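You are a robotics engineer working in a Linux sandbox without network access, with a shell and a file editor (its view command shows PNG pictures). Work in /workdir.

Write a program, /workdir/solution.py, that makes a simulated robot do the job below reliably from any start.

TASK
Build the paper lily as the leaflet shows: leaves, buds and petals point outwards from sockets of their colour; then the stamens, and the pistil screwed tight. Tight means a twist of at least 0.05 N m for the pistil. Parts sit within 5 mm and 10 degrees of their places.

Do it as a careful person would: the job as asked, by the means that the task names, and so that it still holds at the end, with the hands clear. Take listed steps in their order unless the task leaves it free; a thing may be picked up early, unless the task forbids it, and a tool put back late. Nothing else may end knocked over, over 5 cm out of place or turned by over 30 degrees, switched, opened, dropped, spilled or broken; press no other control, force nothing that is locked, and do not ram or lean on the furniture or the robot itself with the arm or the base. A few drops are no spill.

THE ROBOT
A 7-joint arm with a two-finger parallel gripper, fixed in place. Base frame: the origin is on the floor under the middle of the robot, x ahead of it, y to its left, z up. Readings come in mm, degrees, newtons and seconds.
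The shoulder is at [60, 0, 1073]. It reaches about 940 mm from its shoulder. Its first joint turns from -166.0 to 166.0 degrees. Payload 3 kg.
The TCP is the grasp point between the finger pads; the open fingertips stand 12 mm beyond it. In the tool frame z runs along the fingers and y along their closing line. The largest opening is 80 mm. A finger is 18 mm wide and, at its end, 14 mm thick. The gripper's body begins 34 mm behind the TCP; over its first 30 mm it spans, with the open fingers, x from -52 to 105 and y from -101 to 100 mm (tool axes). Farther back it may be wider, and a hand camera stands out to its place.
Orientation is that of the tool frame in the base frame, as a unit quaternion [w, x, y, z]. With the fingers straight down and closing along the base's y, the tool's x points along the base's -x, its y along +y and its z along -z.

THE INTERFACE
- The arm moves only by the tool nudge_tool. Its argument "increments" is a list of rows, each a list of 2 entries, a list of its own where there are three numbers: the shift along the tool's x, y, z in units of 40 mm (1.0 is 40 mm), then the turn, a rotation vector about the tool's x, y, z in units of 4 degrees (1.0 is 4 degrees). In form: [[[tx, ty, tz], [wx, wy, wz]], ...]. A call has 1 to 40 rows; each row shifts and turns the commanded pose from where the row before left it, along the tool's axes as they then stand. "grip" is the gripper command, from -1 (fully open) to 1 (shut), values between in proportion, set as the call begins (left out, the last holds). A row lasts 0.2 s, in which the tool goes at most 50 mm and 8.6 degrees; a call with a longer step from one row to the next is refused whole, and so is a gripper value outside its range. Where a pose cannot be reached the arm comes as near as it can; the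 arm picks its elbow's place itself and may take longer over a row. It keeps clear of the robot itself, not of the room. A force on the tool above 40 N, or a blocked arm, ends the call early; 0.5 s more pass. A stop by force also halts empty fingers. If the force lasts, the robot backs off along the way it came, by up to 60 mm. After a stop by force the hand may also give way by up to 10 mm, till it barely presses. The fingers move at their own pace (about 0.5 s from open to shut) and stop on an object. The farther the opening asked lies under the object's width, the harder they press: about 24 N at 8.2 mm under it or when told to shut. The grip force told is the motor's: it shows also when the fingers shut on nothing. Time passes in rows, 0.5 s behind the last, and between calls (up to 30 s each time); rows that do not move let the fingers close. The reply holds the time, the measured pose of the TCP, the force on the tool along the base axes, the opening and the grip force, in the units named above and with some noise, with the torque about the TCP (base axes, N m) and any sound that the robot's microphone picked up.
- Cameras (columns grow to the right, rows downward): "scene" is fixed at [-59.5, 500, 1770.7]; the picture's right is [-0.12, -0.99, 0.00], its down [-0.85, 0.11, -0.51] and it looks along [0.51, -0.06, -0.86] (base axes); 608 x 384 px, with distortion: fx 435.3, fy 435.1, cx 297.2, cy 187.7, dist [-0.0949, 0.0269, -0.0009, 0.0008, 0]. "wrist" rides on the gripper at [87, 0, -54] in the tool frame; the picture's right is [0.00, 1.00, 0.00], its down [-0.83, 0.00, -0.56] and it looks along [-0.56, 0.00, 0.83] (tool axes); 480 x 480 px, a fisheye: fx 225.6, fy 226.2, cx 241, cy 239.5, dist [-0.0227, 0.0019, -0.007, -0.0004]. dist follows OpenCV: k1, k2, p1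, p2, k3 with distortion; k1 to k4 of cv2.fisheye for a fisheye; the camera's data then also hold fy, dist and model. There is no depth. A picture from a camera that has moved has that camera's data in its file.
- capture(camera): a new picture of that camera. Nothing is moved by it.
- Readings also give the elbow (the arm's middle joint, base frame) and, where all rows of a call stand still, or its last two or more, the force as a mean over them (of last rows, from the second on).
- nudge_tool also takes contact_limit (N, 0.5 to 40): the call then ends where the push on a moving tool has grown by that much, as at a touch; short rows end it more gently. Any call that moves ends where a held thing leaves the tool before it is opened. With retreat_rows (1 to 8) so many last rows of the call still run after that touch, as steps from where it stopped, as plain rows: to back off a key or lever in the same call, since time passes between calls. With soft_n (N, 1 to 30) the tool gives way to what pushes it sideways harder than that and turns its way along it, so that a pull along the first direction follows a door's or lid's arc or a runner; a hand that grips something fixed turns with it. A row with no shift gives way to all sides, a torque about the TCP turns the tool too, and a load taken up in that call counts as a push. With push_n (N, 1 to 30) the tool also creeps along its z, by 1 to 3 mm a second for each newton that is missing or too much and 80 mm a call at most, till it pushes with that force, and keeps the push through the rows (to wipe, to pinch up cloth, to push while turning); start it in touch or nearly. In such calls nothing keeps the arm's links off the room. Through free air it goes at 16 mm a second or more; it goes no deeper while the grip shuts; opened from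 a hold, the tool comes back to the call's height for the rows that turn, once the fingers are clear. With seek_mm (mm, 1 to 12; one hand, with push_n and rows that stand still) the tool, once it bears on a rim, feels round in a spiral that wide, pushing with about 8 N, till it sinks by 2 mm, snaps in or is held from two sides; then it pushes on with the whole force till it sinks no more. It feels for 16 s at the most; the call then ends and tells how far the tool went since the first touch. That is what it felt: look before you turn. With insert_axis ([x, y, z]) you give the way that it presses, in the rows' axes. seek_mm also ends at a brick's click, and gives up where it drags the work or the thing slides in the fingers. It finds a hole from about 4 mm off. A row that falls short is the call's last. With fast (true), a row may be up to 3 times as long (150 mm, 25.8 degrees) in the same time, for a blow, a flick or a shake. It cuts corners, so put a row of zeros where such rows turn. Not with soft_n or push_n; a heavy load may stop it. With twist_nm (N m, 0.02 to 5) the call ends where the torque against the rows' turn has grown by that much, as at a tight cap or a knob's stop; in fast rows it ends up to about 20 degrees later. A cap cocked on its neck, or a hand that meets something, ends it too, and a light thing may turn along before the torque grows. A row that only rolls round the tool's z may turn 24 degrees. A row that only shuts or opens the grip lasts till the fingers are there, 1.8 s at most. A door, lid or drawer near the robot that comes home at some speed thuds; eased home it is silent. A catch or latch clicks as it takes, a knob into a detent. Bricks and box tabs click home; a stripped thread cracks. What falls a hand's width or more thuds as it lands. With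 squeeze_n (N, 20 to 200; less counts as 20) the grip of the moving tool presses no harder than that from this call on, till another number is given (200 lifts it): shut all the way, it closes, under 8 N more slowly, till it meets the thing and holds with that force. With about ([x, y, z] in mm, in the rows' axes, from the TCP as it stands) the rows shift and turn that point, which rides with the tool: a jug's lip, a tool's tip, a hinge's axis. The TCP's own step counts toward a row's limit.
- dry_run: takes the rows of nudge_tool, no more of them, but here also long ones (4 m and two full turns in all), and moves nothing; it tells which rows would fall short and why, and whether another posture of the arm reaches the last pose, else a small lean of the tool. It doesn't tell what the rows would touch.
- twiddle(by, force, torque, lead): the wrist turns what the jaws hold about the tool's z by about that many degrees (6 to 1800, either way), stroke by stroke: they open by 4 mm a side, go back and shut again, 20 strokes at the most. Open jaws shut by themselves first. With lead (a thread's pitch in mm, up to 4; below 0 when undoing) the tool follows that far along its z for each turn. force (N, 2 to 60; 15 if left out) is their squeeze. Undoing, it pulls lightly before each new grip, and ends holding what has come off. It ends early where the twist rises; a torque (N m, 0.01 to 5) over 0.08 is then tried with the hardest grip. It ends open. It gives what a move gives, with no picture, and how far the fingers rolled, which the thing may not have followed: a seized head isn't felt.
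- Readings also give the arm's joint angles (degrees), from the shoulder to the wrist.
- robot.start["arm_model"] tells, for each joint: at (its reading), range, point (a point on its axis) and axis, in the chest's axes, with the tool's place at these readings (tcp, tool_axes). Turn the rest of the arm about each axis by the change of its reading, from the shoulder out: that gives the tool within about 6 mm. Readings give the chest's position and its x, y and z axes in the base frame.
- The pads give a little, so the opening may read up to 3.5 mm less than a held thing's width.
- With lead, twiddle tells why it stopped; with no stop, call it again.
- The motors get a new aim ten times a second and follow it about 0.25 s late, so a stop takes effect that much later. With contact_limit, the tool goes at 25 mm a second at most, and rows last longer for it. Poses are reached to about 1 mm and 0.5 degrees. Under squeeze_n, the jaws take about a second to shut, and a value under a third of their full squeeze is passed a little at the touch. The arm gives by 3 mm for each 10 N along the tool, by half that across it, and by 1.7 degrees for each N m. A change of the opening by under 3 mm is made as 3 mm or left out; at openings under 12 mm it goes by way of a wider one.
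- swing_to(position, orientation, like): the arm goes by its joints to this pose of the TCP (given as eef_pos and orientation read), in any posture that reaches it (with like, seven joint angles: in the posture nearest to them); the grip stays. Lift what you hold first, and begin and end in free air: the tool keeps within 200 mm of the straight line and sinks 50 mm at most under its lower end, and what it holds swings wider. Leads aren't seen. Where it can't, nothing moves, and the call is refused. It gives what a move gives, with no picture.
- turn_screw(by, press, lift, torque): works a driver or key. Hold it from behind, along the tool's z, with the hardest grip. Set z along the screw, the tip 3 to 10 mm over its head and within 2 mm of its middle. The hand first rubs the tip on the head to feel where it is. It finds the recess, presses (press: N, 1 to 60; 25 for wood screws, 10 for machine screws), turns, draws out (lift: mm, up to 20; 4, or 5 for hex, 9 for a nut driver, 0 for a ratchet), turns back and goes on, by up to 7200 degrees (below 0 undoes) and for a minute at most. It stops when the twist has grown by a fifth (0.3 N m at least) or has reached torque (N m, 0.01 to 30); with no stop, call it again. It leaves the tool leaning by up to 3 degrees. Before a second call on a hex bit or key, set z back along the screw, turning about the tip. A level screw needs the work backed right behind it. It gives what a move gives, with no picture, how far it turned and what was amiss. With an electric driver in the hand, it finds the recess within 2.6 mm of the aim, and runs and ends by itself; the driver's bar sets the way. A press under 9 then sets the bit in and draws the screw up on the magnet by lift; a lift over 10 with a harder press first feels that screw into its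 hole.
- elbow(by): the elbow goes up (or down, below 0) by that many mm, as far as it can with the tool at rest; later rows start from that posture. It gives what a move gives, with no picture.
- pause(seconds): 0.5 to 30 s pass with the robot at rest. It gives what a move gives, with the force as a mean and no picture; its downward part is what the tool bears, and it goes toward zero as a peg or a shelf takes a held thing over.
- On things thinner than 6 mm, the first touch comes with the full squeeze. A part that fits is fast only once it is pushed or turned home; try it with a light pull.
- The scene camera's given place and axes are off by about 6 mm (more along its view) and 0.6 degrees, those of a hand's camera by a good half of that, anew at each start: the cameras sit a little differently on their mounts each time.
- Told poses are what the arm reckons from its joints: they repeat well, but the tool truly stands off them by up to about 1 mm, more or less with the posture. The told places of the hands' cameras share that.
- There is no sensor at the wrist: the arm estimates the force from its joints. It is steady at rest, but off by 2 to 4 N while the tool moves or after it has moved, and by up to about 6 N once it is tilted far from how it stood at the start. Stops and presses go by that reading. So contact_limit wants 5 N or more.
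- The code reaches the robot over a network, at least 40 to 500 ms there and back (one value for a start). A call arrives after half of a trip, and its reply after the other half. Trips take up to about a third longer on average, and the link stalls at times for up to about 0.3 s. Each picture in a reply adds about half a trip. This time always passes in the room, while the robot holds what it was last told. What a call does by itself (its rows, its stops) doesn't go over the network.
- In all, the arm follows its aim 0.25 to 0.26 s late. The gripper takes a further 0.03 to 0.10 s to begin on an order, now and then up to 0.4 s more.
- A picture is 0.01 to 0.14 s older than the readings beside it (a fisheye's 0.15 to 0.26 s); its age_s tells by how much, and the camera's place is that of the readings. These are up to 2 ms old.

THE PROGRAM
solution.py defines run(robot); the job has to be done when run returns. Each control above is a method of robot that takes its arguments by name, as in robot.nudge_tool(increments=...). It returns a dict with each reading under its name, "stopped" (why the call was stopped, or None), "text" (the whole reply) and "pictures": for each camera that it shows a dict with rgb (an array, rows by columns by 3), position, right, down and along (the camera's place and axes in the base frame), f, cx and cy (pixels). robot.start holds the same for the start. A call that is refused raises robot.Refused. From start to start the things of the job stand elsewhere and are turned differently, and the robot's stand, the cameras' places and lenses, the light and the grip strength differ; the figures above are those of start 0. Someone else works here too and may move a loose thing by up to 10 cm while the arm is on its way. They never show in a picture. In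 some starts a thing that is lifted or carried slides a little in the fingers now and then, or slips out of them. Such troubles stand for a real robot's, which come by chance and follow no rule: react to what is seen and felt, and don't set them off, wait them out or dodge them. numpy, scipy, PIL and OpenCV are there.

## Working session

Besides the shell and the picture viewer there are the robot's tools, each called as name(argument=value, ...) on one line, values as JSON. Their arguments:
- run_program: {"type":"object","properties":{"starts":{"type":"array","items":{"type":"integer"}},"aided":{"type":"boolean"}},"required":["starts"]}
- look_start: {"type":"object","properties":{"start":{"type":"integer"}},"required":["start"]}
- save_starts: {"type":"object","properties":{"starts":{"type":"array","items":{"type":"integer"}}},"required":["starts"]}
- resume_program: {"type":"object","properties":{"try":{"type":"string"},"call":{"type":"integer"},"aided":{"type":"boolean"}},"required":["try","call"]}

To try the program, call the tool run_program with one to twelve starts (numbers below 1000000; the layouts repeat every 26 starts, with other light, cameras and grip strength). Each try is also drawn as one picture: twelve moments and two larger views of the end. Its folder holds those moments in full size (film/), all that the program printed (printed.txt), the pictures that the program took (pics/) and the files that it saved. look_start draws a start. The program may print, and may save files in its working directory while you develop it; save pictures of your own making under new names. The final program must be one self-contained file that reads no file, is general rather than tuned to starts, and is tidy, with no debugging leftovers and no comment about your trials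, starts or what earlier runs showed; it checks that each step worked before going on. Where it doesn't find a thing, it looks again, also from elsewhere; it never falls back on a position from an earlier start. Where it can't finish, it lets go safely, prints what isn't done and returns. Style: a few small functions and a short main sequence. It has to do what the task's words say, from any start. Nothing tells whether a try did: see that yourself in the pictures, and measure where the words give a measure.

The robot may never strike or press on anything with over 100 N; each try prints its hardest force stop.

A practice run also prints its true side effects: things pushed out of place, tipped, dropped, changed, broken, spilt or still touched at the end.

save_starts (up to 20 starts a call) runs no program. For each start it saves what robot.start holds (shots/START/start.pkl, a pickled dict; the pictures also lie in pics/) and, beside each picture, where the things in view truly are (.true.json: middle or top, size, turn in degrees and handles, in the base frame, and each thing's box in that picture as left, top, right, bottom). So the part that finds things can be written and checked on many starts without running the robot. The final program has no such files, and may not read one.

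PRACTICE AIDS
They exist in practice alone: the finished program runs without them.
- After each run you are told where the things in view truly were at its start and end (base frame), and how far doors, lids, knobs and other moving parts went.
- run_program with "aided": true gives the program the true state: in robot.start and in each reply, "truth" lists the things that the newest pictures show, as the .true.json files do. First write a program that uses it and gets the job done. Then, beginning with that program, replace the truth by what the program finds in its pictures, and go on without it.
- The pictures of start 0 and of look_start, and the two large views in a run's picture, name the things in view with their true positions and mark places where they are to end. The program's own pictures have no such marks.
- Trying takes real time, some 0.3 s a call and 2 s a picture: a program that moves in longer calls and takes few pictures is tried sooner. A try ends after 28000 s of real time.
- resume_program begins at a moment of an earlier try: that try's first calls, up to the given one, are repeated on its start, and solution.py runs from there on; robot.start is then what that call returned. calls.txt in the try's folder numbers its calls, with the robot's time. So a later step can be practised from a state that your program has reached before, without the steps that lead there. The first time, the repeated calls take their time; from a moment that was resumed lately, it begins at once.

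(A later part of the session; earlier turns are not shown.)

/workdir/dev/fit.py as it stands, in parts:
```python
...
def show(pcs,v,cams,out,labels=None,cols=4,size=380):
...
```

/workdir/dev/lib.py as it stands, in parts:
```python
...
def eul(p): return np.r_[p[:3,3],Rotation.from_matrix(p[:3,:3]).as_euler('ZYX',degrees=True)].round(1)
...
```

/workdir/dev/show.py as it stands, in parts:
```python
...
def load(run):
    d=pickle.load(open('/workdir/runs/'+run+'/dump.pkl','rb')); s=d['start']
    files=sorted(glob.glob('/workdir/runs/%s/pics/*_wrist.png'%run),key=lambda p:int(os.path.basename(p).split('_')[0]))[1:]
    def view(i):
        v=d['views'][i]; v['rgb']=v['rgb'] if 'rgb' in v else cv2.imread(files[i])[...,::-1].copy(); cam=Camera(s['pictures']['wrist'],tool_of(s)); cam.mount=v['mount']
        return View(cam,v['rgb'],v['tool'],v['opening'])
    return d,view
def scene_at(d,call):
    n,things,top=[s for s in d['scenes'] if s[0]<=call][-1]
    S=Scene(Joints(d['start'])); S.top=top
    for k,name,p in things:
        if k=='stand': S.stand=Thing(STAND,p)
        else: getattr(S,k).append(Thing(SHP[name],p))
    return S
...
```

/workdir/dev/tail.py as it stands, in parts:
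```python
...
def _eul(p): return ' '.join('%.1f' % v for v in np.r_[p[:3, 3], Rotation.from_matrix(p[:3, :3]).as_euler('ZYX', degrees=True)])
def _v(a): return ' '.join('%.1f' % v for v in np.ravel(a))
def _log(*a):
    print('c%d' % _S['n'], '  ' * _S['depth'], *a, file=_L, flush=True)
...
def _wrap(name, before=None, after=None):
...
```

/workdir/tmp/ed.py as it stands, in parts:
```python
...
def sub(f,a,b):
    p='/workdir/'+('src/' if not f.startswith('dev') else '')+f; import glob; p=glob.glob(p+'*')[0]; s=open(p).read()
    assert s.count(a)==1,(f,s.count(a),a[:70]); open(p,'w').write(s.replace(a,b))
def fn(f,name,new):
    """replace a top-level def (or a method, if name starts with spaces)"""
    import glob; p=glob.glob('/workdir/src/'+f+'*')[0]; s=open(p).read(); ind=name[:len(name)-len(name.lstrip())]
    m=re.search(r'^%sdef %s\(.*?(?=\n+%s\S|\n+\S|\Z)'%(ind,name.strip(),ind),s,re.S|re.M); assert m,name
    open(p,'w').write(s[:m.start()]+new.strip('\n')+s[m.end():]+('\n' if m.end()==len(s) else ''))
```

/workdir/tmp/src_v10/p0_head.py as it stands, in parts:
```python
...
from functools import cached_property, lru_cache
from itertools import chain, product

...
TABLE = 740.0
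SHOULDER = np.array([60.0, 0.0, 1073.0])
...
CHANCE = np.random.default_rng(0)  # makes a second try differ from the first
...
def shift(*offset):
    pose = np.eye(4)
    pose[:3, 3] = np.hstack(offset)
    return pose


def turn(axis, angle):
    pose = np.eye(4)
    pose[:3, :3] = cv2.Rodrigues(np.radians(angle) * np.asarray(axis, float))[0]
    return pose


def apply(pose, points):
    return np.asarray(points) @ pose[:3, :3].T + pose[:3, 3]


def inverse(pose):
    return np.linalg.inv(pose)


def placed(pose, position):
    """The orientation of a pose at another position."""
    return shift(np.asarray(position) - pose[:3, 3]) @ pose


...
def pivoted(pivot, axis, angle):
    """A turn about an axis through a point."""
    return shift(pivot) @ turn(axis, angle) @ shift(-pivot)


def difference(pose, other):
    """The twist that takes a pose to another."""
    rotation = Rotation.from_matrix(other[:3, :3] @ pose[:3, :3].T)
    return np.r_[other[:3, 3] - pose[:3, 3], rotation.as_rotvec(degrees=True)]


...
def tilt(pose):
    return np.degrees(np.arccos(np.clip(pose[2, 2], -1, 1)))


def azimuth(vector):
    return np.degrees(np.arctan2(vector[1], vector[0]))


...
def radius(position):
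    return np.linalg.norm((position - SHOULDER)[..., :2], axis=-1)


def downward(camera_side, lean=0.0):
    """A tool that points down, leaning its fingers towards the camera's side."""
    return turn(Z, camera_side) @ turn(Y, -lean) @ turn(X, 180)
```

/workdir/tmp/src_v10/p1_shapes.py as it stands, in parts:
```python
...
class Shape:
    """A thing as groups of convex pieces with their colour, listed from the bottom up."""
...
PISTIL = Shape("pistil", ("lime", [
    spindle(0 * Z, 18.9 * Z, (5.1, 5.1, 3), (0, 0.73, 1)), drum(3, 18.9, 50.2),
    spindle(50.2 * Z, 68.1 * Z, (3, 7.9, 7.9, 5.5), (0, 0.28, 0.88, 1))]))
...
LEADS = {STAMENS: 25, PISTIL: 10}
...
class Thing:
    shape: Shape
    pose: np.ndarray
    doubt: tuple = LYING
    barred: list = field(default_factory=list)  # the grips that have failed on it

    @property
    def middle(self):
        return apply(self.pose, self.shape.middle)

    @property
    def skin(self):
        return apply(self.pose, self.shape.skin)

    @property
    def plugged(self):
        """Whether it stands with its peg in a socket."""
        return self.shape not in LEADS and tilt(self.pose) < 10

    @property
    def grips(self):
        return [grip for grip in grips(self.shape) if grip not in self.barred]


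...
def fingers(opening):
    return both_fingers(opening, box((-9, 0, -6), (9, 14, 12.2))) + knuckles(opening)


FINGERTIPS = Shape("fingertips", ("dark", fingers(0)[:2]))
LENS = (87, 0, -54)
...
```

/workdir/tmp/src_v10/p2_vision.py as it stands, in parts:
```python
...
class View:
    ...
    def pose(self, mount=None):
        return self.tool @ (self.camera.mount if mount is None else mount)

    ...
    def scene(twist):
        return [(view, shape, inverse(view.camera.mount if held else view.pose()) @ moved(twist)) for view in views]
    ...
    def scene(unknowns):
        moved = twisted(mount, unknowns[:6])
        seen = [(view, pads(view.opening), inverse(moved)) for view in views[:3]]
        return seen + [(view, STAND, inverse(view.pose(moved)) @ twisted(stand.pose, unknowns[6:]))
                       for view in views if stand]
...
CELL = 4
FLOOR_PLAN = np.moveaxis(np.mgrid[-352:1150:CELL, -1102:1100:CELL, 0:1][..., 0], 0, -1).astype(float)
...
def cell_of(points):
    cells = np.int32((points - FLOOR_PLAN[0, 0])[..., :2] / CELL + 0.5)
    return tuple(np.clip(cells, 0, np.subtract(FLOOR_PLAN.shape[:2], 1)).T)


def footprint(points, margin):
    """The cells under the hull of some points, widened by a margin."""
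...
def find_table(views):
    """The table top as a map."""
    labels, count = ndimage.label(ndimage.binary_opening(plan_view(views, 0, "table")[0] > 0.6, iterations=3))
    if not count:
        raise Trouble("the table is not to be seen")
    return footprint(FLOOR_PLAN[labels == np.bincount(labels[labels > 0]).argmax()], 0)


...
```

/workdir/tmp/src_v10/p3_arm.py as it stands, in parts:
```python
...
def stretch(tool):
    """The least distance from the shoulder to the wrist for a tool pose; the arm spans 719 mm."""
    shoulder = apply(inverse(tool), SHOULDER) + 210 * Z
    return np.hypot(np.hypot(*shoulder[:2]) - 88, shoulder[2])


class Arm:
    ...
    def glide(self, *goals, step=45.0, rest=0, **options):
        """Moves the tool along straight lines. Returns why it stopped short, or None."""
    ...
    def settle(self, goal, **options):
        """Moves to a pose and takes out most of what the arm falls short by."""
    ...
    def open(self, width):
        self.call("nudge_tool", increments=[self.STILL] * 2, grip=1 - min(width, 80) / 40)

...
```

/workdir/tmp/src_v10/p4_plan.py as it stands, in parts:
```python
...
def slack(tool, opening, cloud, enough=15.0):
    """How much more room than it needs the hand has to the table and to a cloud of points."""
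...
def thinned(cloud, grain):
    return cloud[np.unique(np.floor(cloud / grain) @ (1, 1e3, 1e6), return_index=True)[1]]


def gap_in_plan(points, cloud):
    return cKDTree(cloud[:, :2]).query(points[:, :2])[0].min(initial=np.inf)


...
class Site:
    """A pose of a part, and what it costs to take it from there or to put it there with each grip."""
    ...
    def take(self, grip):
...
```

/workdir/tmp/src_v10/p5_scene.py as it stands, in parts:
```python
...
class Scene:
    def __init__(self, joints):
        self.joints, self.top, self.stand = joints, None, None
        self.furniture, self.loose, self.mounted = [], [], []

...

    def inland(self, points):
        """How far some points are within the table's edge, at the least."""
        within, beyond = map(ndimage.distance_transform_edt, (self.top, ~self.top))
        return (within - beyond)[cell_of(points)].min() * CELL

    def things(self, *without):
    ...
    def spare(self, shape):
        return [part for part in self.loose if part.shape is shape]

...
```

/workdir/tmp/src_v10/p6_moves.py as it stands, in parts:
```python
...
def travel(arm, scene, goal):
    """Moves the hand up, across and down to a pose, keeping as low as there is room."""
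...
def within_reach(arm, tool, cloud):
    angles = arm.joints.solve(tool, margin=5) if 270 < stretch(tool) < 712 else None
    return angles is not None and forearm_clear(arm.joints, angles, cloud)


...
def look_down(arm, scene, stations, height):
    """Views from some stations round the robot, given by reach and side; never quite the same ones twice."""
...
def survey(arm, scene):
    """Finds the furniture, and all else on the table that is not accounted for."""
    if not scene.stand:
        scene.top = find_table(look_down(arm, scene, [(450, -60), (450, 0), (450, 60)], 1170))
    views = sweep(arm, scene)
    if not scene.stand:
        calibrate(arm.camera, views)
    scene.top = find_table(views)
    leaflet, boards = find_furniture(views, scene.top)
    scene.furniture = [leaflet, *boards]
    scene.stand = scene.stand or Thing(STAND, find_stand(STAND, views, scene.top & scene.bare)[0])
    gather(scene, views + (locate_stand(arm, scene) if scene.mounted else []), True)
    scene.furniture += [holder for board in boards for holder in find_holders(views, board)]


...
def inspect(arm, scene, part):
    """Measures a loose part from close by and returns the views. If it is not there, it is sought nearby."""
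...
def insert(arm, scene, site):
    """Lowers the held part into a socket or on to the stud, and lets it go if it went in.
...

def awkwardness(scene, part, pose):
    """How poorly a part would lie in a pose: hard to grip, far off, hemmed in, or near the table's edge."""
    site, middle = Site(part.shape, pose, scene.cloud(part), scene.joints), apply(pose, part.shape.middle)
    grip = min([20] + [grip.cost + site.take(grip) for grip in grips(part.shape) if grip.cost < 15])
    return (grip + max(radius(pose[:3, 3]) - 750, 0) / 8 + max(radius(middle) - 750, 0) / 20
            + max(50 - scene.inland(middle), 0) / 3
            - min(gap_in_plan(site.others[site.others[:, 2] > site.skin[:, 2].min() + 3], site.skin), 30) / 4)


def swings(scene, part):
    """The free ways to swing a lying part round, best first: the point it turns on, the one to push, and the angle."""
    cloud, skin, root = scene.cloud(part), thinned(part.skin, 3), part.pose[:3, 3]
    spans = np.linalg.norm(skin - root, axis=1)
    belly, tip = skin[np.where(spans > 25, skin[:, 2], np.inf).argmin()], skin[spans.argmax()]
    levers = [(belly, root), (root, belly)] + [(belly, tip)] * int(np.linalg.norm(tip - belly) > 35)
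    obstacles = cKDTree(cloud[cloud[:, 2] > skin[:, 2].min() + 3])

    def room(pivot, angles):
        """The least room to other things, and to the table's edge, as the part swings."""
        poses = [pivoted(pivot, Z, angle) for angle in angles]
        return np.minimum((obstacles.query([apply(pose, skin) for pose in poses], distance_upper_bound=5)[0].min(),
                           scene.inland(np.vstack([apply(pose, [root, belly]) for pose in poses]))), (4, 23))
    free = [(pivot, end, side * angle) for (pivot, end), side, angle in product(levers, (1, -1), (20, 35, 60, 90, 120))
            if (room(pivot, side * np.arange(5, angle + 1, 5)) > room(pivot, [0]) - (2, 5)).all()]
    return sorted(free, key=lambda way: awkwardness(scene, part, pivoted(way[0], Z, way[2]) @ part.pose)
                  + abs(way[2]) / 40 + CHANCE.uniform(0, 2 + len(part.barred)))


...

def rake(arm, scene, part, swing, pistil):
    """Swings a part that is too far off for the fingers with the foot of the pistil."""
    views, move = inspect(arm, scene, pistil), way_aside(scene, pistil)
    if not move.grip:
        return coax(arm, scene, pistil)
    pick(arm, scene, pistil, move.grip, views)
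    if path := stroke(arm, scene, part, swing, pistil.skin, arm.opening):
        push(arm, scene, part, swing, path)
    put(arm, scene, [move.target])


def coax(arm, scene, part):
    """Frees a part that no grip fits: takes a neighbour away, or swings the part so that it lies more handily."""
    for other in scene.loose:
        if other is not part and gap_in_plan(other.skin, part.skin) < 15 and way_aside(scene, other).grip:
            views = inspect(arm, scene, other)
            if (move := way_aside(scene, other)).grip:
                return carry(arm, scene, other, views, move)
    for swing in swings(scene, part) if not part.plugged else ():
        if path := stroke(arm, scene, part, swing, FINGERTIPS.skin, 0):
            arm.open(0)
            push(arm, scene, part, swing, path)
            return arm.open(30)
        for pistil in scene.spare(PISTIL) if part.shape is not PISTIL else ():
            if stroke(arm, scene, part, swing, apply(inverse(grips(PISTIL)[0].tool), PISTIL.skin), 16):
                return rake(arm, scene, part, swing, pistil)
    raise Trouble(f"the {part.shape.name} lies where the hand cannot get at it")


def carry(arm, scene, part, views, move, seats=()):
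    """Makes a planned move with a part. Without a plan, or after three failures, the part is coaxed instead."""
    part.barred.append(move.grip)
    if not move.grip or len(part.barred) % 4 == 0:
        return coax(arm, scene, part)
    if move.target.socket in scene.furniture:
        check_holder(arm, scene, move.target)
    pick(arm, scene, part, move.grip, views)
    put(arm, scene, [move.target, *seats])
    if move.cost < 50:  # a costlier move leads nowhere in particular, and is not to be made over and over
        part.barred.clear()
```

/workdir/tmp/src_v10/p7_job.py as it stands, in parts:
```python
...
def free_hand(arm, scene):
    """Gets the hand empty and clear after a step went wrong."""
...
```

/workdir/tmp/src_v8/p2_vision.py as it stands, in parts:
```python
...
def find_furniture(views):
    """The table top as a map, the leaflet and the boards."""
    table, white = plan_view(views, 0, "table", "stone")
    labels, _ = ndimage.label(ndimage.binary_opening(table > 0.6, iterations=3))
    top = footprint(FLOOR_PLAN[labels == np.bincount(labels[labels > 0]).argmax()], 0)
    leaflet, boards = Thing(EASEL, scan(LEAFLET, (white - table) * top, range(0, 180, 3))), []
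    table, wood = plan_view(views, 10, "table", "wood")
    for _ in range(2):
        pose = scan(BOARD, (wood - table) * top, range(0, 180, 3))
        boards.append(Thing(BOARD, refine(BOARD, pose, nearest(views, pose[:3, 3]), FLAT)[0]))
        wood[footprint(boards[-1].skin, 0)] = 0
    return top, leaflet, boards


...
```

```bash
cd /workdir/tmp && cat > e.py <<'EOF'
from ed import *
sub('p0','from itertools import chain, product','from itertools import accumulate, chain, product, takewhile')
sub('p1','FINGERTIPS = Shape("fingertips", ("dark", fingers(0)[:2]))','SHUT_FINGERS = Shape("fingers", ("dark", fingers(0)), grain=2.5)')
sub('p5','''    def inland(self, points):
        """How far some points are within the table's edge, at the least."""
        within, beyond = map(ndimage.distance_transform_edt, (self.top, ~self.top))
        return (within - beyond)[cell_of(points)].min() * CELL
''','''    def map_table(self, views):
        self.top = find_table(views)
        self.inland = CELL * (ndimage.distance_transform_edt(self.top) - ndimage.distance_transform_edt(~self.top))
''')
sub('p5','''        self.joints, self.top, self.stand = joints, None, None
''','''        self.joints, self.stand = joints, None
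        self.top, self.inland = None, None  # maps of where the table is, and of how far it is from there to its edge
''')
sub('p6','scene.top = find_table(look_down(arm, scene, [(450, -60), (450, 0), (450, 60)], 1170))','scene.map_table(look_down(arm, scene, [(450, -60), (450, 0), (450, 60)], 1170))')
sub('p6','scene.top = find_table(views)','scene.map_table(views)')
fn('p6','awkwardness','''
def awkwardness(scene, part, pose):
    """How poorly a part would lie in a pose: hard to grip, far off, hemmed in, or near the table's edge."""
    site, middle = Site(part.shape, pose, scene.cloud(part), scene.joints), apply(pose, part.shape.middle)
    least = 20
    for grip in grips(part.shape):
        least = min(least, grip.cost + site.take(grip)) if grip.cost < min(least - 2, 15) else least
    return (least + max(radius(pose[:3, 3]) - 750, 0) / 8 + np.maximum(radius(middle) - (750, 800), 0).sum() / 15
            + max(50 - scene.inland[cell_of(middle)], 0) / 3
            - min(gap_in_plan(site.others[site.others[:, 2] > site.skin[:, 2].min() + 3], site.skin), 30) / 4)
''')
fn('p6','swings','''
def shoves(scene, part):
    """The free ways to push a lying part, best first, each as the point to push, its direction and the part's motions.

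    The part slides away from the push, and swings round the more, the farther the push passes by its middle.
    """
    cloud, skin, middle, root = scene.cloud(part), thinned(part.skin, 3), part.middle, part.pose[:3, 3]
    obstacles, high = cKDTree(cloud[cloud[:, 2] > skin[:, 2].min() + 3]), skin[skin[:, 2] > skin[:, 2].min() + 6]

    def room(motion):
        return np.minimum((obstacles.query(apply(motion, skin), distance_upper_bound=5)[0].min(),
                           scene.inland[cell_of(apply(motion, [root, middle]))].min()), (4, 23))
    found, needed = [], room(np.eye(4)) - (2, 5)
    for side, share in product((55, 90, 125, -55, -90, -125), (0.03, 0.25, 0.5, 0.75, 0.97)):
        way, across = turn(Z, azimuth(middle - root) + side)[:3, :2].T
        lanes = high @ across
        point = high[(high @ way + 4 * abs(lanes - lanes.min() - share * np.ptp(lanes))).argmin()]
        lever = (point - middle) * (X + Y)
        swing = np.cross(lever, way)[2] / (lever @ lever + 0.6 * skin[:, :2].var(0).sum())
        steps = accumulate([shift(5 * way) @ pivoted(point, Z, np.degrees(5 * swing))] * 18, np.matmul)
        motions = list(takewhile(lambda motion: (room(motion) > needed).all(), steps))
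        found += [(point, way, motions[:count]) for count in (4, 8, 13, 18) if count <= len(motions)]
    return sorted(found, key=lambda shove: awkwardness(scene, part, shove[2][-1] @ part.pose)
                  + len(shove[2]) / 8 + CHANCE.uniform(0, 3))


def first_touch(pusher, skin, way):
    """How far some points go in a direction till they meet others, and where they do."""
    across = np.c_[np.cross(Z, way), Z]
    pairs = cKDTree(pusher @ across).sparse_distance_matrix(cKDTree(skin @ across), 1.5, output_type="ndarray")
    gaps = (skin[pairs["j"]] - pusher[pairs["i"]]) @ way
    return (gaps.min(), skin[pairs["j"][gaps.argmin()]]) if len(pairs) else (1e3, SHOULDER)
''')
fn('p6','stroke','''
def stroke(arm, scene, part, shove, pusher, opening):
    """The tool's way for a shove, or None. The pusher, given as points in the tool frame, keeps low down."""
    (point, way, motions), cloud, skin = shove, thinned(scene.cloud(part), 3), thinned(part.skin, 2)
    obstacles, tip = cKDTree(cloud), pusher[pusher[:, 2] > pusher[:, 2].max() - 1].mean(0)
    errors = (0 * Z, 3.5 * Z, 3 * np.cross(Z, way), 3 * np.cross(way, Z))
    rest = skin[np.linalg.norm(skin - point, axis=1) > 25]

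    def free(tool, motion):
        return (stretch(tool) < 708 and obstacles.query(apply(tool, pusher), distance_upper_bound=3)[0].min() > 1.5
                and slack(tool, opening, np.vstack([cloud, apply(motion, rest)]), 0) >= 0)
    for lean, swivel, height in product((0, 20, 35, 46), (0, 30, -30, 60, -60, 90, -90), (2, 12)):
        tool = downward(azimuth(point - SHOULDER) + swivel, lean)
        tool = placed(tool, np.r_[(point - apply(tool, tip))[:2], TABLE + height - apply(tool, pusher)[:, 2].min()])
        if stretch(tool) > 712 or not free(shift(-15 * way) @ tool, shift(0, 0, -500)):
            continue
        gaps, touches = zip(*(first_touch(apply(tool, pusher) + error, skin, way) for error in errors))
        tool = shift(gaps[0] * way) @ tool
        spot = apply(tool, tip)
        path = [shift(apply(motion, spot) - spot) @ tool for motion in (shift(-8 * way), *motions)]
        if (np.ptp(gaps) < 8 and np.linalg.norm((touches[0] - point)[:2]) < 12 and all(map(free, path[1:], motions))
                and all(free(shift(0, 0, rise) @ path[0], np.eye(4)) for rise in (0, 30))
                and all(within_reach(arm, tool, cloud) for tool in (path[0], path[-1]))):
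            return path
    return None
''')
fn('p6','push','''
def push(arm, scene, part, shove, path):
    """Moves a part by a gentle stroke."""
    travel(arm, scene, shift(0, 0, 35) @ path[0])
    arm.settle(shift(0, 0, 20) @ path[0])
    arm.glide(path[0], step=3, contact_limit=6)
    arm.glide(*path[1:], step=6, contact_limit=10)
    arm.glide(shift(path[-2][:3, 3] - path[-1][:3, 3]) @ arm.aim, shift(0, 0, 35) @ arm.aim, step=8)
    part.pose = shove[2][-1] @ part.pose
''')
s=open('../src/p6_moves.py').read()
i=s.index('def rake('); j=s.index('def carry(')
t=s[i:j].replace('Swings a part that is too far','Pushes a part that is too far').replace('or swings the part','or pushes the part').replace('swings(scene','shoves(scene').replace('swing','shove').replace('FINGERTIPS','SHUT_FINGERS')
open('../src/p6_moves.py','w').write(s[:i]+t+s[j:])
s=open('../dev/tail.py').read()
import re
s=re.sub(r"_wrap\('stroke'.*\n", '''_wrap('push', lambda arm, sc, p, w, r: 'op%d at %s dir %d n%d ' % (arm.opening, _v(apply(inverse(p.pose), w[0])), (azimuth(w[1]) - azimuth(p.pose[:3, 0]) + 180) % 360 - 180, len(w[2])) + 'lean %d z %d st%d' % (180 - tilt(r[0]), r[0][2, 3] - TABLE, max(map(stretch, r))) + ' exp ' + _eul(w[2][-1] @ p.pose) + ' r%d' % radius(apply(w[2][-1], p.middle)))\n''', s)
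open('../dev/tail.py','w').write(s)
s=open('../dev/show.py').read()
open('../dev/show.py','w').write(s.replace("S.top=top\n","S.top=top; S.inland=CELL*(ndimage.distance_transform_edt(top)-ndimage.distance_transform_edt(~top))\n"))
EOF
python3 e.py; cd ..; grep -n "inland\|def cell_of" -A1 src/*.py | head -40; grep -n "footprint(FLOOR_PLAN\[self.top\]" src/*.py; grep -n "def footprint" -A10 src/p2*.py
cat > tmp/t_push.py <<'EOF'
import sys; sys.path.insert(0,'dev')
from show import *
import re
class A: pass
for a in sys.argv[1:]:
    run,c=a.split(':'); c=int(c)
    d,view=load(run); S=scene_at(d,c); arm=A(); arm.joints=S.joints
    line=[l for l in open(f'runs/{run}/log.txt') if 'inspect ->' in l and int(l.split()[0][1:])<=c][-1]
    pos=np.array(re.findall(r'-?\d+\.\d',line)[:3],float); p=min(S.loose,key=lambda p:np.linalg.norm(p.pose[:3,3]-pos))
    t0=time.time(); W=shoves(S,p); t1=time.time()
    print(a,p.shape.name,eul(p.pose),'r%d'%radius(p.middle),'awk %.1f'%awkwardness(S,p,p.pose),len(W),'shoves %.0fs'%(t1-t0)); n=0
    for i,w in enumerate(W):
        for nm,pu,op in (('fing',SHUT_FINGERS.skin,0),('rake',apply(inverse(grips(PISTIL)[0].tool),PISTIL.skin),16)):
            r=stroke(arm,S,p,w,pu,op)
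            if r:
                e=w[2][-1]@p.pose; n+=1
                print('  #%d'%i,nm,'at',apply(inverse(p.pose),w[0]).round(),'h%d'%(w[0][2]-TABLE),'dir %d'%((azimuth(w[1])-azimuth(p.pose[:3,0])+180)%360-180),'n',len(w[2]),'lean %d z %d st %d'%(180-tilt(r[0]),r[0][2,3]-TABLE,max(map(stretch,r))),'->',eul(e)[[0,1,3]],'r%d'%radius(apply(e,p.shape.middle)),'awk %.1f'%awkwardness(S,p,e),'%.0fs'%(time.time()-t1)); break
        if n>=3: break
EOF
./py tmp/t_push.py 050_start46:960 050_start46:1044 050_start46:1442
```

```text
src/p2_vision.py:301:def cell_of(points):
src/p2_vision.py-302-    cells = np.int32((points - FLOOR_PLAN[0, 0])[..., :2] / CELL + 0.5)
--
src/p5_scene.py:8:        self.top, self.inland = None, None  # maps of where the table is, and of how far it is from there to its edge
src/p5_scene.py-9-        self.furniture, self.loose, self.mounted = [], [], []
--
src/p5_scene.py:22:        self.inland = CELL * (ndimage.distance_transform_edt(self.top) - ndimage.distance_transform_edt(~self.top))
src/p5_scene.py-23-
--
src/p6_moves.py:442:            + max(50 - scene.inland[cell_of(middle)], 0) / 3
src/p6_moves.py-443-            - min(gap_in_plan(site.others[site.others[:, 2] > site.skin[:, 2].min() + 3], site.skin), 30) / 4)
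--
src/p6_moves.py:456:                           scene.inland[cell_of(apply(motion, [root, middle]))].min()), (4, 23))
src/p6_moves.py-457-    found, needed = [], room(np.eye(4)) - (2, 5)
src/p5_scene.py:18:        return footprint(FLOOR_PLAN[self.top], 30) & ~footprint(self.furniture[0].skin, 5)
src/p5_scene.py:124:            abs(radius(FLOOR_PLAN) - 560) - 90, 0) - 200 * ~footprint(FLOOR_PLAN[self.top], -90)
src/p5_scene.py:161:            if gap_in_plan(corners, cloud) > 8 and footprint(FLOOR_PLAN[self.top], -25)[cell_of(corners)].all():
306:def footprint(points, margin):
307-    """The cells under the hull of some points, widened by a margin."""
308-    cells = np.zeros(FLOOR_PLAN.shape[:2], np.uint8)
309-    cv2.fillConvexPoly(cells, cv2.convexHull(np.int32((points - FLOOR_PLAN[0, 0])[:, 1::-1] / CELL + 0.5)), 1)
310-    if margin < 0:
311-        return ndimage.distance_transform_edt(cells) * CELL > -margin
312-    return ndimage.distance_transform_edt(1 - cells) * CELL <= margin
313-
314-
315-def peak(values):
316-    return np.unravel_index(values.argmax(), values.shape)
050_start46:960 red petal [932.1 190.3 749.  153.6 -27.2 178.8] r857 awk 41.3 112 shoves 2s
  #0 rake at [13. 11. 10.] h5 dir 89 n 18 lean 35 z 59 st 701 -> [828.3 178.   55.8] r823 awk 25.1 0s
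  #1 rake at [13. 11. 10.] h5 dir 89 n 13 lean 35 z 59 st 701 -> [856.9 162.4  83. ] r829 awk 29.0 0s
  #2 rake at [ 68. -20.  36.] h7 dir -55 n 18 lean 19 z 66 st 706 -> [875.2 195.3  54.2] r874 awk 29.3 0s
050_start46:1044 red petal [ 958.6  -84.1  752.4 -160.3   19.1  -43.9] r870 awk 44.3 119 shoves 1s
  #0 rake at [18. 15. 15.] h6 dir -35 n 18 lean 35 z 59 st 699 -> [ 851.   -90.9 -118.6] r795 awk 13.3 0s
  #2 rake at [18. 15. 15.] h6 dir -35 n 13 lean 35 z 59 st 699 -> [ 880.   -81.2 -130.2] r813 awk 20.5 0s
  #3 rake at [35. 16. 23.] h6 dir -70 n 13 lean 35 z 59 st 687 -> [ 894.8  -35.7 -139.2] r815 awk 21.4 0s
050_start46:1442 red petal [932.5 190.5 748.6 154.1 -26.9 178.6] r857 awk 41.4 109 shoves 1s
  #0 rake at [-4.  4. -3.] h9 dir 89 n 18 lean 35 z 69 st 692 -> [861.6 164.4  71.9] r842 awk 29.4 0s
  #1 rake at [ 69. -19.  36.] h7 dir -55 n 18 lean 19 z 66 st 706 -> [874.7 195.7  55.7] r873 awk 29.2 0s
  #2 rake at [13. 11. 10.] h5 dir 89 n 13 lean 35 z 59 st 701 -> [857.6 161.9  83.7] r829 awk 29.6 0s
```

```bash
cd /workdir && sed -n 285,402p src/p2_vision.py
```

```text
CELL = 4
FLOOR_PLAN = np.moveaxis(np.mgrid[-352:1150:CELL, -1102:1100:CELL, 0:1][..., 0], 0, -1).astype(float)


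def plan_view(views, height, *colours):
    """Maps of how much the views agree on each colour at a height above the table."""
    totals, weights = 0, 1e-12
    for view in views:
        points = apply(inverse(view.pose()), FLOOR_PLAN + (TABLE + height) * Z)
        pixels = view.camera.pixels(points)
        weight = lookup(view.visible, pixels) / (points ** 2).sum(-1) ** 1.5
        totals = totals + weight * [lookup(view.layer(colour) * view.unexplained, pixels) for colour in colours]
        weights = weights + weight
    return totals / weights


def cell_of(points):
    cells = np.int32((points - FLOOR_PLAN[0, 0])[..., :2] / CELL + 0.5)
    return tuple(np.clip(cells, 0, np.subtract(FLOOR_PLAN.shape[:2], 1)).T)


def footprint(points, margin):
    """The cells under the hull of some points, widened by a margin."""
    cells = np.zeros(FLOOR_PLAN.shape[:2], np.uint8)
    cv2.fillConvexPoly(cells, cv2.convexHull(np.int32((points - FLOOR_PLAN[0, 0])[:, 1::-1] / CELL + 0.5)), 1)
    if margin < 0:
        return ndimage.distance_transform_edt(cells) * CELL > -margin
    return ndimage.distance_transform_edt(1 - cells) * CELL <= margin


def peak(values):
    return np.unravel_index(values.argmax(), values.shape)


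def scan(shape, contrast, yaws):
    """The flat pose in which a shape's rim has most contrast inside and least outside."""
    best, centre = [], np.array([70, 70])
    for yaw in yaws:
        corners = apply(turn(Z, yaw), shape.corners) + FLOOR_PLAN[tuple(centre)]
        inner, body, outer = (1.0 * footprint(corners, margin)[:141, :141] for margin in (-16, 0, 16))
        scores = cv2.filter2D(contrast, -1, 2 * body - inner - outer, borderType=cv2.BORDER_CONSTANT)
        best.append((scores.max(), yaw, peak(scores)))
    _, yaw, cell = max(best)
    return shift(FLOOR_PLAN[cell] + TABLE * Z) @ turn(Z, yaw)


def nearest(views, spot, count=4):
    """The views that show a spot best."""
    def remoteness(view):
        hidden = 1 - lookup(view.visible, view.pixels(spot + box((-25, -25, 0), (25, 25, 0)))).mean()
        return np.linalg.norm(view.pose()[:3, 3] - spot) + 500 * hidden
    return sorted(views, key=remoteness)[:count]


def find_table(views):
    """The table top as a map."""
    labels, count = ndimage.label(ndimage.binary_opening(plan_view(views, 0, "table")[0] > 0.6, iterations=3))
    if not count:
        raise Trouble("the table is not to be seen")
    return footprint(FLOOR_PLAN[labels == np.bincount(labels[labels > 0]).argmax()], 0)


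def find_furniture(views, top):
    """The leaflet and the boards."""
    table, white = plan_view(views, 0, "table", "stone")
    leaflet, boards = Thing(EASEL, scan(LEAFLET, (white - table) * top, range(0, 180, 3))), []
    table, wood = plan_view(views, 10, "table", "wood")
    for _ in range(2):
        pose = scan(BOARD, (wood - table) * top, range(0, 180, 3))
        boards.append(Thing(BOARD, refine(BOARD, pose, nearest(views, pose[:3, 3]), FLAT)[0]))
        wood[footprint(boards[-1].skin, 0)] = 0
    return leaflet, boards


def find_stand(flower, views, area):
    """The pose of the stand, with all that is mounted on it, and how well it fits."""
    table, wood = plan_view(views, 22, "table", "wood")
    pose = scan(STAND, (1 - 2 * table - wood) * area, [0])
    close = nearest(views, pose[:3, 3])
    fits = [refine(flower, pose @ turn(Z, yaw), close, (4, 4, 1, 0.1, 0.1, 15)) for yaw in range(0, 360, 30)]
    return max(fits, key=lambda fit: fit[1])


def find_holders(views, board):
    """The empty wooden sockets on a board, by their dark holes."""
    dark = plan_view(views, 20, "dark")[0]
    contrast = (dark - ndimage.median_filter(dark, 7)) * footprint(board.skin, -14)
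    peaks = (contrast == ndimage.maximum_filter(contrast, 7)) & (contrast > 0.22)
    fits = [refine(HOLDER, placed(board.pose, spot + (TABLE + 24.1) * Z), nearest(views, spot + TABLE * Z),
                   (3, 3, 0.5, 0.01, 0.01, 0.01), (3, 2, 1.5)) for spot in FLOOR_PLAN[peaks]]
    return [Thing(HOLDER, pose) for pose, quality in fits if quality > 0.24]


def find_parts(shape, count, views, area, heights, known):
    """Up to so many more parts of one shape, with their marks at about these heights within an area of the map."""
    _, colour, size, _ = MARKS[shape]
    votes = np.array([ndimage.gaussian_filter(plan_view(views, height, colour)[0] * area, size / CELL)
                      for height in heights])
    fits = []
    for _ in range(count + 4):
        level, *cell = peak(votes)
        if votes[level][tuple(cell)] < 0.08 or sum(quality > 0.75 for _, quality in fits) == count:
            break
        spot = FLOOR_PLAN[tuple(cell)] + (TABLE + heights[level]) * Z
        pose, quality = search(shape, spot, nearest(views, spot))
        votes[:, footprint(spot[None], 2 * size + 8)] = 0
        if quality > 0.25:
            fits.append((pose, quality))
        if quality > 0.5:
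            votes[:, footprint(apply(pose, shape.corners), 8)] = 0
    parts = []
    for pose, _ in sorted(fits, key=lambda fit: -fit[1]):
        found = Thing(shape, pose)
        if len(parts) < count and all(np.linalg.norm(found.middle - part.middle) > 20 for part in parts + known):
            parts.append(found)
    for view, part in product(views, parts):
        view.blot(view.unexplained, shape.pieces, part.pose)
    return parts
```

```bash
cd /workdir && L=""; for r in runs/04[5-9]*/ runs/050*/; do r=$(basename $r); for c in $(grep -A1 ' coax' runs/$r/log.txt | grep 'stroke' | awk '{print substr($1,2)}' | uniq | head -3); do L="$L $r:$c"; done; done; echo $L | wc -w; ./py tmp/t_push.py $L 2>&1 | awk '/^0/{n=0; print; next} {if(n++<1) print}' | cut -c1-150
```

```text
49
045_start113:256 bud [697.2 322.  743.5  69.3  -0.7  80.9] r754 awk 103.6 69 shoves 2s
  #0 rake at [66. -0. 19.] h7 dir -148 n 18 lean 19 z 76 st 609 -> [641.4 313.4   2.7] r688 awk 59.8 0s
045_start113:315 bud [ 724.3  287.3  745.5   44.   -19.5 -133.1] r757 awk 99.8 55 shoves 1s
  #0 fing at [ 6. -1.  4.] h5 dir 141 n 18 lean 0 z 14 st 674 -> [649.8 339.9 -38.1] r708 awk 73.3 0s
045_start113:331 bud [ 714.9  290.2  745.8   21.8   -5.9 -102.1] r756 awk 97.6 47 shoves 1s
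  #0 fing at [63. -1. 35.] h6 dir -101 n 13 lean 0 z 24 st 706 -> [673.  289.  -31.9] r713 awk 83.9 0s
```

```bash
cd /workdir && L=""; for r in runs/04[7-9]*/ runs/050*/; do r=$(basename $r); for c in $(grep -A1 ' coax' runs/$r/log.txt | grep 'stroke' | awk '{print substr($1,2)}' | uniq | head -3); do L="$L $r:$c"; done; done; echo $L | wc -w; for a in $L; do echo $a; done | xargs -P4 -I{} sh -c './py tmp/t_push.py {} 2>&1 | head -2' | cut -c1-140
```

```text
33
047_start134:936 red petal [532.8 179.8 752.4 -52.5  17.9 -43.5] r534 awk 27.8 34 shoves 3s
  #0 fing at [49. 18. 30.] h6 dir -105 n 18 lean 0 z 24 st 484 -> [449.6 152.4 -56.2] r444 awk -1.2 0s
047_start13:365 bud [652.4 -87.9 754.2 175.4   5.9  88.2] r559 awk 20.0 106 shoves 5s
  #0 fing at [40.  2. 26.] h13 dir 101 n 13 lean 0 z 24 st 490 -> [ 659.  -153.1  174.4] r577 awk -3.4 0s
Traceback (most recent call last):
  File "/workdir/tmp/t_push.py", line 10, in <module>
047_start14:113 bud [316.2 348.4 745.1  28.4   0.1  78.5] r461 awk 62.0 51 shoves 3s
  #0 fing at [63. -4. 34.] h7 dir 101 n 18 lean 0 z 24 st 405 -> [287.5 300.3 103.1] r414 awk 22.3 0s
047_start134:1537 stamen ring [ 624.3  364.5  888.  -128.6  -39.1 -104.2] r677 awk 97.9 47 shoves 3s
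047_start134:1557 stamen ring [ 624.1  364.5  888.  -128.5  -39.  -104.3] r677 awk 97.9 47 shoves 3s
047_start142:565 bud [558.5 -11.8 750.8 -32.9  -5.  103.2] r524 awk 19.9 79 shoves 4s
  #0 fing at [38. -1. 14.] h10 dir -113 n 8 lean 0 z 24 st 462 -> [521.7 -42.6 -21.3] r497 awk -3.6 0s
047_start142:579 bud [561.9  -8.5 746.8 -41.8 -18.4 134. ] r525 awk 20.0 111 shoves 5s
  #0 fing at [39. -0. 13.] h10 dir -71 n 13 lean 0 z 24 st 455 -> [535.8 -68.2 -41.5] r508 awk 3.1 0s
048_start15:945 pink petal [ 663.7 -345.2  753.   -83.9   16.1   38.9] r714 awk -1.2 116 shoves 5s
  #0 fing at [88.  4. 22.] h7 dir 77 n 4 lean 0 z 24 st 668 -> [ 653.3 -349.7  -64.4] r719 awk -1.2 0s
048_start15:659 pink petal [ 530.  -438.6  752.8   28.1   15.6  -40.3] r648 awk 20.0 68 shoves 6s
  #1 rake at [22. 17. 14.] h6 dir -41 n 13 lean 19 z 76 st 529 -> [ 605.1 -444.3   48.5] r696 awk -1.1 1s
048_start20:1141 red petal [ 959.   -85.7  752.3 -160.8   19.1  -44.5] r870 awk 44.4 119 shoves 3s
  #0 rake at [18. 15. 15.] h6 dir -35 n 18 lean 35 z 59 st 700 -> [ 851.4  -91.8 -119.2] r795 awk 13.5 0s
048_start17:899 red petal [845.9 299.  752.4 -34.5  19.4 -43.5] r878 awk 37.7 116 shoves 5s
  #0 rake at [47. 14. 28.] h6 dir -105 n 13 lean 35 z 69 st 681 -> [795.7 258.9 -35.6] r817 awk 13.6 0s
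048_start20:1232 red petal [ 959.   -85.8  752.3 -160.8   18.6  -44.3] r870 awk 44.4 119 shoves 4s
  #0 rake at [18. 15. 15.] h6 dir -35 n 18 lean 35 z 59 st 700 -> [ 851.4  -92.  -119. ] r795 awk 13.5 0s
048_start20:1323 red petal [ 959.   -86.   752.1 -161.3   17.7  -46.2] r870 awk 44.4 102 shoves 3s
  #0 rake at [18. 15. 15.] h6 dir -34 n 18 lean 35 z 59 st 700 -> [ 851.2  -93.  -118.8] r796 awk 14.3 0s
049_start18:1057 red petal [ 856.9  338.9  752.4 -129.    19.2  -43.9] r835 awk 35.1 108 shoves 6s
  #0 rake at [18. 15. 15.] h6 dir -35 n 18 lean 35 z 59 st 681 -> [768.4 277.5 -87.6] r762 awk 4.1 1s
048_start21:532 pink petal [528.3 520.2 752.8  53.   15.9 -40.6] r742 awk 20.0 100 shoves 6s
  #1 rake at [ 33. -21.  18.] h30 dir 68 n 18 lean 0 z 78 st 673 -> [480.9 586.2  65.9] r762 awk 0.6 1s
049_start20:2619 red petal [ 959.   -85.6  752.2 -160.8   17.5  -45.1] r870 awk 44.4 119 shoves 3s
  #0 rake at [18. 15. 15.] h6 dir -35 n 18 lean 35 z 59 st 700 -> [ 851.3  -92.4 -118.8] r796 awk 13.9 0s
049_start20:2330 red petal [533.7 266.2 748.1 -13.9 -28.9 178.5] r577 awk 20.0 84 shoves 4s
  #4 rake at [-4. -4. -3.] h8 dir -126 n 18 lean 19 z 66 st 395 -> [512.5 192.8  57.4] r531 awk 5.6 2s
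049_start22:1000 red petal [866.7 225.9 752.4 -56.4  18.8 -43.8] r866 awk 35.7 120 shoves 5s
  #0 rake at [47. 15. 28.] h6 dir -105 n 18 lean 35 z 69 st 671 -> [780.9 195.5 -54.9] r777 awk 3.3 0s
049_start23:244 bud [784.  185.2 754.1  -3.2   0.6  98.4] r779 awk 21.9 120 shoves 6s
  #0 fing at [64.  0. 35.] h8 dir 101 n 13 lean 19 z 26 st 657 -> [743.9 172.4  50.5] r746 awk 4.6 0s
049_start24:336 leaf [399.4 462.5 748.7 -97.4 -15.7 177.5] r531 awk 17.4 56 shoves 3s
  #0 fing at [ -3.  -3. -14.] h21 dir -55 n 8 lean 35 z 17 st 542 -> [371.8 436.3 -70.4] r509 awk 5.9 0s
049_start24:351 leaf [389.6 462.5 748.2 -83.5 -16.3 177.2] r532 awk 9.4 56 shoves 3s
  #1 rake at [53. -6. 16.] h7 dir -125 n 4 lean 19 z 66 st 382 -> [376.2 473.3 -87.4] r530 awk 5.5 1s
050_start23:245 bud [783.8 184.8 755.6  -2.9  11.1  77. ] r779 awk 22.0 120 shoves 5s
  #0 fing at [61.  0. 35.] h11 dir 101 n 13 lean 19 z 26 st 655 -> [743.6 174.4  50.2] r746 awk 5.3 0s
050_start23:262 bud [789.7 191.6 751.6 -14.2   9.8  69.9] r781 awk 22.6 120 shoves 5s
  #0 fing at [39.  1. 26.] h14 dir 102 n 4 lean 0 z 24 st 697 -> [791.7 212.8 -16.4] r787 awk 6.5 0s
049_start24:1059 red petal [569.5  51.1 752.4 -89.9  19.  -43.6] r524 awk 24.3 85 shoves 7s
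  #0 fing at [ 53. -25.  36.] h36 dir 74 n 8 lean 0 z 14 st 455 -> [561.3  27.1 -39.6] r544 awk 6.3 0s
050_start23:284 bud [ 808.6  230.1  746.2  -55.1  -19.3 -131.8] r808 awk 21.1 88 shoves 4s
  #0 fing at [41. -6. 24.] h9 dir -107 n 4 lean 35 z 27 st 683 -> [789.  222.8 -53.5] r788 awk 11.2 0s
050_start46:521 bud [ 765.8  -36.8  753.8 -158.5    5.6   88.6] r664 awk 20.0 105 shoves 5s
  #0 fing at [56.  2. 33.] h10 dir 66 n 4 lean 0 z 24 st 562 -> [ 766.7  -28.9 -134.1] r668 awk 4.0 0s
050_start46:916 red petal [929.4 198.  747.9 160.4 -28.2 178.6] r853 awk 40.7 109 shoves 4s
  #0 rake at [ 72. -18.  35.] h10 dir -55 n 18 lean 19 z 66 st 693 -> [869.  197.8  63.2] r864 awk 27.5 1s
050_start46:960 red petal [932.1 190.3 749.  153.6 -27.2 178.8] r857 awk 41.3 112 shoves 4s
  #0 rake at [13. 11. 10.] h5 dir 89 n 18 lean 35 z 59 st 701 -> [828.3 178.   55.8] r823 awk 25.1 0s
050_start49:282 bud [783.4 184.5 752.7  -2.9   1.4  96.9] r779 awk 21.9 120 shoves 5s
  #0 fing at [64. -1. 35.] h5 dir 101 n 13 lean 19 z 26 st 656 -> [743.9 170.1  51.8] r745 awk 4.7 0s
050_start50:1093 red petal [ 869.7  233.   752.4 -101.6   19.8  -43.8] r837 awk 32.4 119 shoves 5s
  #0 rake at [25. 16. 19.] h6 dir -105 n 13 lean 19 z 76 st 683 -> [798.3 179.1 -21.7] r804 awk 7.0 0s
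050_start50:919 red petal [568.5  51.3 752.3 -89.7  20.4 -44.2] r524 awk 25.2 81 shoves 6s
  #0 fing at [ 53. -25.  36.] h34 dir 74 n 8 lean 0 z 24 st 464 -> [559.9  26.6 -39.1] r543 awk 6.4 0s
050_start51:418 leaf [483.5 578.9 751.1  -7.6  10.4 -53. ] r749 awk 1.8 119 shoves 5s
  #0 fing at [-3. -1. -7.] h8 dir -42 n 4 lean 0 z 14 st 638 -> [496.2 565.9   7.8] r755 awk 2.1 0s
```

```bash
cd /workdir/tmp && cat > e.py <<'EOF'
from ed import *
sub('p5','''        self.top, self.inland = None, None  # maps of where the table is, and of how far it is from there to its edge
''','''        self.inland = None  # a map of how far each spot is within the table's edge
''')
sub('p5','''    def map_table(self, views):
        self.top = find_table(views)
        self.inland = CELL * (ndimage.distance_transform_edt(self.top) - ndimage.distance_transform_edt(~self.top))

''','')
sub('p5','''    @property
    def bare(self):''','''    @property
    def top(self):
        return self.inland > 0

    @property
    def bare(self):''')
sub('p5','return footprint(FLOOR_PLAN[self.top], 30) & ~footprint','return (self.inland >= -30) & ~footprint')
sub('p5','200 * ~footprint(FLOOR_PLAN[self.top], -90)','200 * (self.inland <= 90)')
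sub('p5','footprint(FLOOR_PLAN[self.top], -25)[cell_of(corners)].all()','self.inland[cell_of(corners)].min() > 25')
sub('p2','''    """The table top as a map."""''','''    """A map of how far each spot is within the table's edge."""''')
sub('p2','''    return footprint(FLOOR_PLAN[labels == np.bincount(labels[labels > 0]).argmax()], 0)
''','''    top = footprint(FLOOR_PLAN[labels == np.bincount(labels[labels > 0]).argmax()], 0)
    return CELL * (ndimage.distance_transform_edt(top) - ndimage.distance_transform_edt(~top))
''')
sub('p6','scene.map_table(look_down(arm, scene, [(450, -60), (450, 0), (450, 60)], 1170))','scene.inland = find_table(look_down(arm, scene, [(450, -60), (450, 0), (450, 60)], 1170))')
sub('p6','scene.map_table(views)','scene.inland = find_table(views)')
s=open('../src/p6_moves.py').read()
i=s.index('def awkwardness(')
t='''# ---------------------------------------------------------------- pushing parts that no grip fits

@dataclass
class Shove:
    """A push on a lying part: where and which way, how the part moves step by step, and how poor a choice it is."""
    point: np.ndarray
    way: np.ndarray
    motions: list
    cost: float


'''
s=s[:i]+t+s[i:]
open('../src/p6_moves.py','w').write(s)
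fn('p6','shoves','''
def shoves(scene, part):
    """The free ways to push a part. It slides off, and swings the more, the farther the push passes by its middle."""
    cloud, skin, middle, root = scene.cloud(part), thinned(part.skin, 3), part.middle, part.pose[:3, 3]
    obstacles, high = cKDTree(cloud[cloud[:, 2] > skin[:, 2].min() + 3]), skin[skin[:, 2] > skin[:, 2].min() + 6]

    def room(motion):
        """The room to other things and to the table's edge, as far as it matters."""
        return np.minimum((obstacles.query(apply(motion, skin), distance_upper_bound=5)[0].min(),
                           scene.inland[cell_of(apply(motion, [root, middle]))].min()), (4, 23))
    needed = room(np.eye(4)) - (2, 5)
    for side, share in product((55, 90, 125, -55, -90, -125), (0.03, 0.25, 0.5, 0.75, 0.97)):
        way, across = turn(Z, azimuth(middle - root) + side)[:3, :2].T
        lanes = high @ across
        point = high[(high @ way + 4 * abs(lanes - lanes.min() - share * np.ptp(lanes))).argmin()]
        lever = (point - middle) * (X + Y)
        swing = np.degrees(np.cross(lever, way)[2] / (lever @ lever + 0.6 * skin[:, :2].var(0).sum()))
        steps = accumulate([shift(5 * way) @ pivoted(point, Z, 5 * swing)] * 18, np.matmul)
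        motions = list(takewhile(lambda motion: (room(motion) > needed).all(), steps))
        for count in (count for count in (4, 8, 13, 18) if count <= len(motions)):
            cost = awkwardness(scene, part, motions[count - 1] @ part.pose) + count / 8 + CHANCE.uniform(0, 3)
            yield Shove(point, way, motions[:count], cost)
''')
sub('p6','''    (point, way, motions), cloud, skin = shove, thinned(scene.cloud(part), 3), thinned(part.skin, 2)
''','''    point, way, cloud, skin = shove.point, shove.way, thinned(scene.cloud(part), 3), thinned(part.skin, 2)
''')
sub('p6','''(shift(-8 * way), *motions)]
        if (np.ptp(gaps) < 8 and np.linalg.norm((touches[0] - point)[:2]) < 12 and all(map(free, path[1:], motions))
                and all(free(shift(0, 0, rise) @ path[0], np.eye(4)) for rise in (0, 30))
''','''(shift(-8 * way), *shove.motions)]
        if (np.ptp(gaps) < 8 and np.linalg.norm((touches[0] - point)[:2]) < 12
                and all(map(free, [shift(0, 0, 30) @ path[0], *path], [np.eye(4)] * 2 + shove.motions))
''')
sub('p6','part.pose = shove[2][-1] @ part.pose','part.pose = shove.motions[-1] @ part.pose')
sub('p6','''    for shove in shoves(scene, part) if not part.plugged else ():
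        if path := stroke(arm, scene, part, shove, SHUT_FINGERS.skin, 0):
            arm.open(0)
            push(arm, scene, part, shove, path)
            return arm.open(30)
        for pistil in scene.spare(PISTIL) if part.shape is not PISTIL else ():
            if stroke(arm, scene, part, shove, apply(inverse(grips(PISTIL)[0].tool), PISTIL.skin), 16):
                return rake(arm, scene, part, shove, pistil)
''','''    pistils = [pistil for pistil in scene.spare(PISTIL) if pistil is not part]
    options = product([] if part.plugged else shoves(scene, part), [None, *pistils])
    for shove, pistil in sorted(options, key=lambda option: option[0].cost + 7 * bool(option[1])):
        if pistil and stroke(arm, scene, part, shove, apply(inverse(grips(PISTIL)[0].tool), PISTIL.skin), 16):
            return rake(arm, scene, part, shove, pistil)
        if not pistil and (path := stroke(arm, scene, part, shove, SHUT_FINGERS.skin, 0)):
            arm.open(0)
            push(arm, scene, part, shove, path)
            return arm.open(30)
''')
s=open('../dev/tail.py').read()
s=s.replace('w[0]','w.point').replace('w[1]','w.way').replace('w[2]','w.motions')
open('../dev/tail.py','w').write(s)
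s=open('../dev/show.py').read()
open('../dev/show.py','w').write(s.replace("S.top=top; ",""))
EOF
python3 e.py; cd ..; grep -n "w\.point\|w\.way" dev/tail.py | cut -c1-80; cat > dev/e10.py <<'EOF'

def build(arm, scene):
    parts = [p for p in scene.loose if not p.plugged and p.shape not in LEADS]
    parts.sort(key=lambda p: -radius(p.middle))
    for part in (parts[:5] * 2):
        try:
            if part not in scene.loose: continue
            inspect(arm, scene, part); before = part.pose
            coax(arm, scene, part); exp = part.pose
            inspect(arm, scene, part)
            m = lambda a, b: _v(np.r_[apply(b - a, part.shape.middle)[:2], difference(a, b)[5], np.hypot(*difference(a, b)[3:5])])
            _log('RESULT', part.shape.name, 'planned', m(before, exp), '| got', m(before, part.pose), 'awk %.0f exp %.0f got %.0f' % tuple(awkwardness(scene, part, p) for p in (before, exp, part.pose)))
        except Trouble:
            free_hand(arm, scene)
def shift_stand(*a): pass
def clear_flower(*a): pass
EOF
./mk dev/e10.py; awk 'length>120{print FILENAME": "FNR}' src/*.py
```

```text
83:_wrap('push', lambda arm, sc, p, w, r: 'op%d at %s dir %d n%d ' % (arm.openin
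2141 solution.py
```

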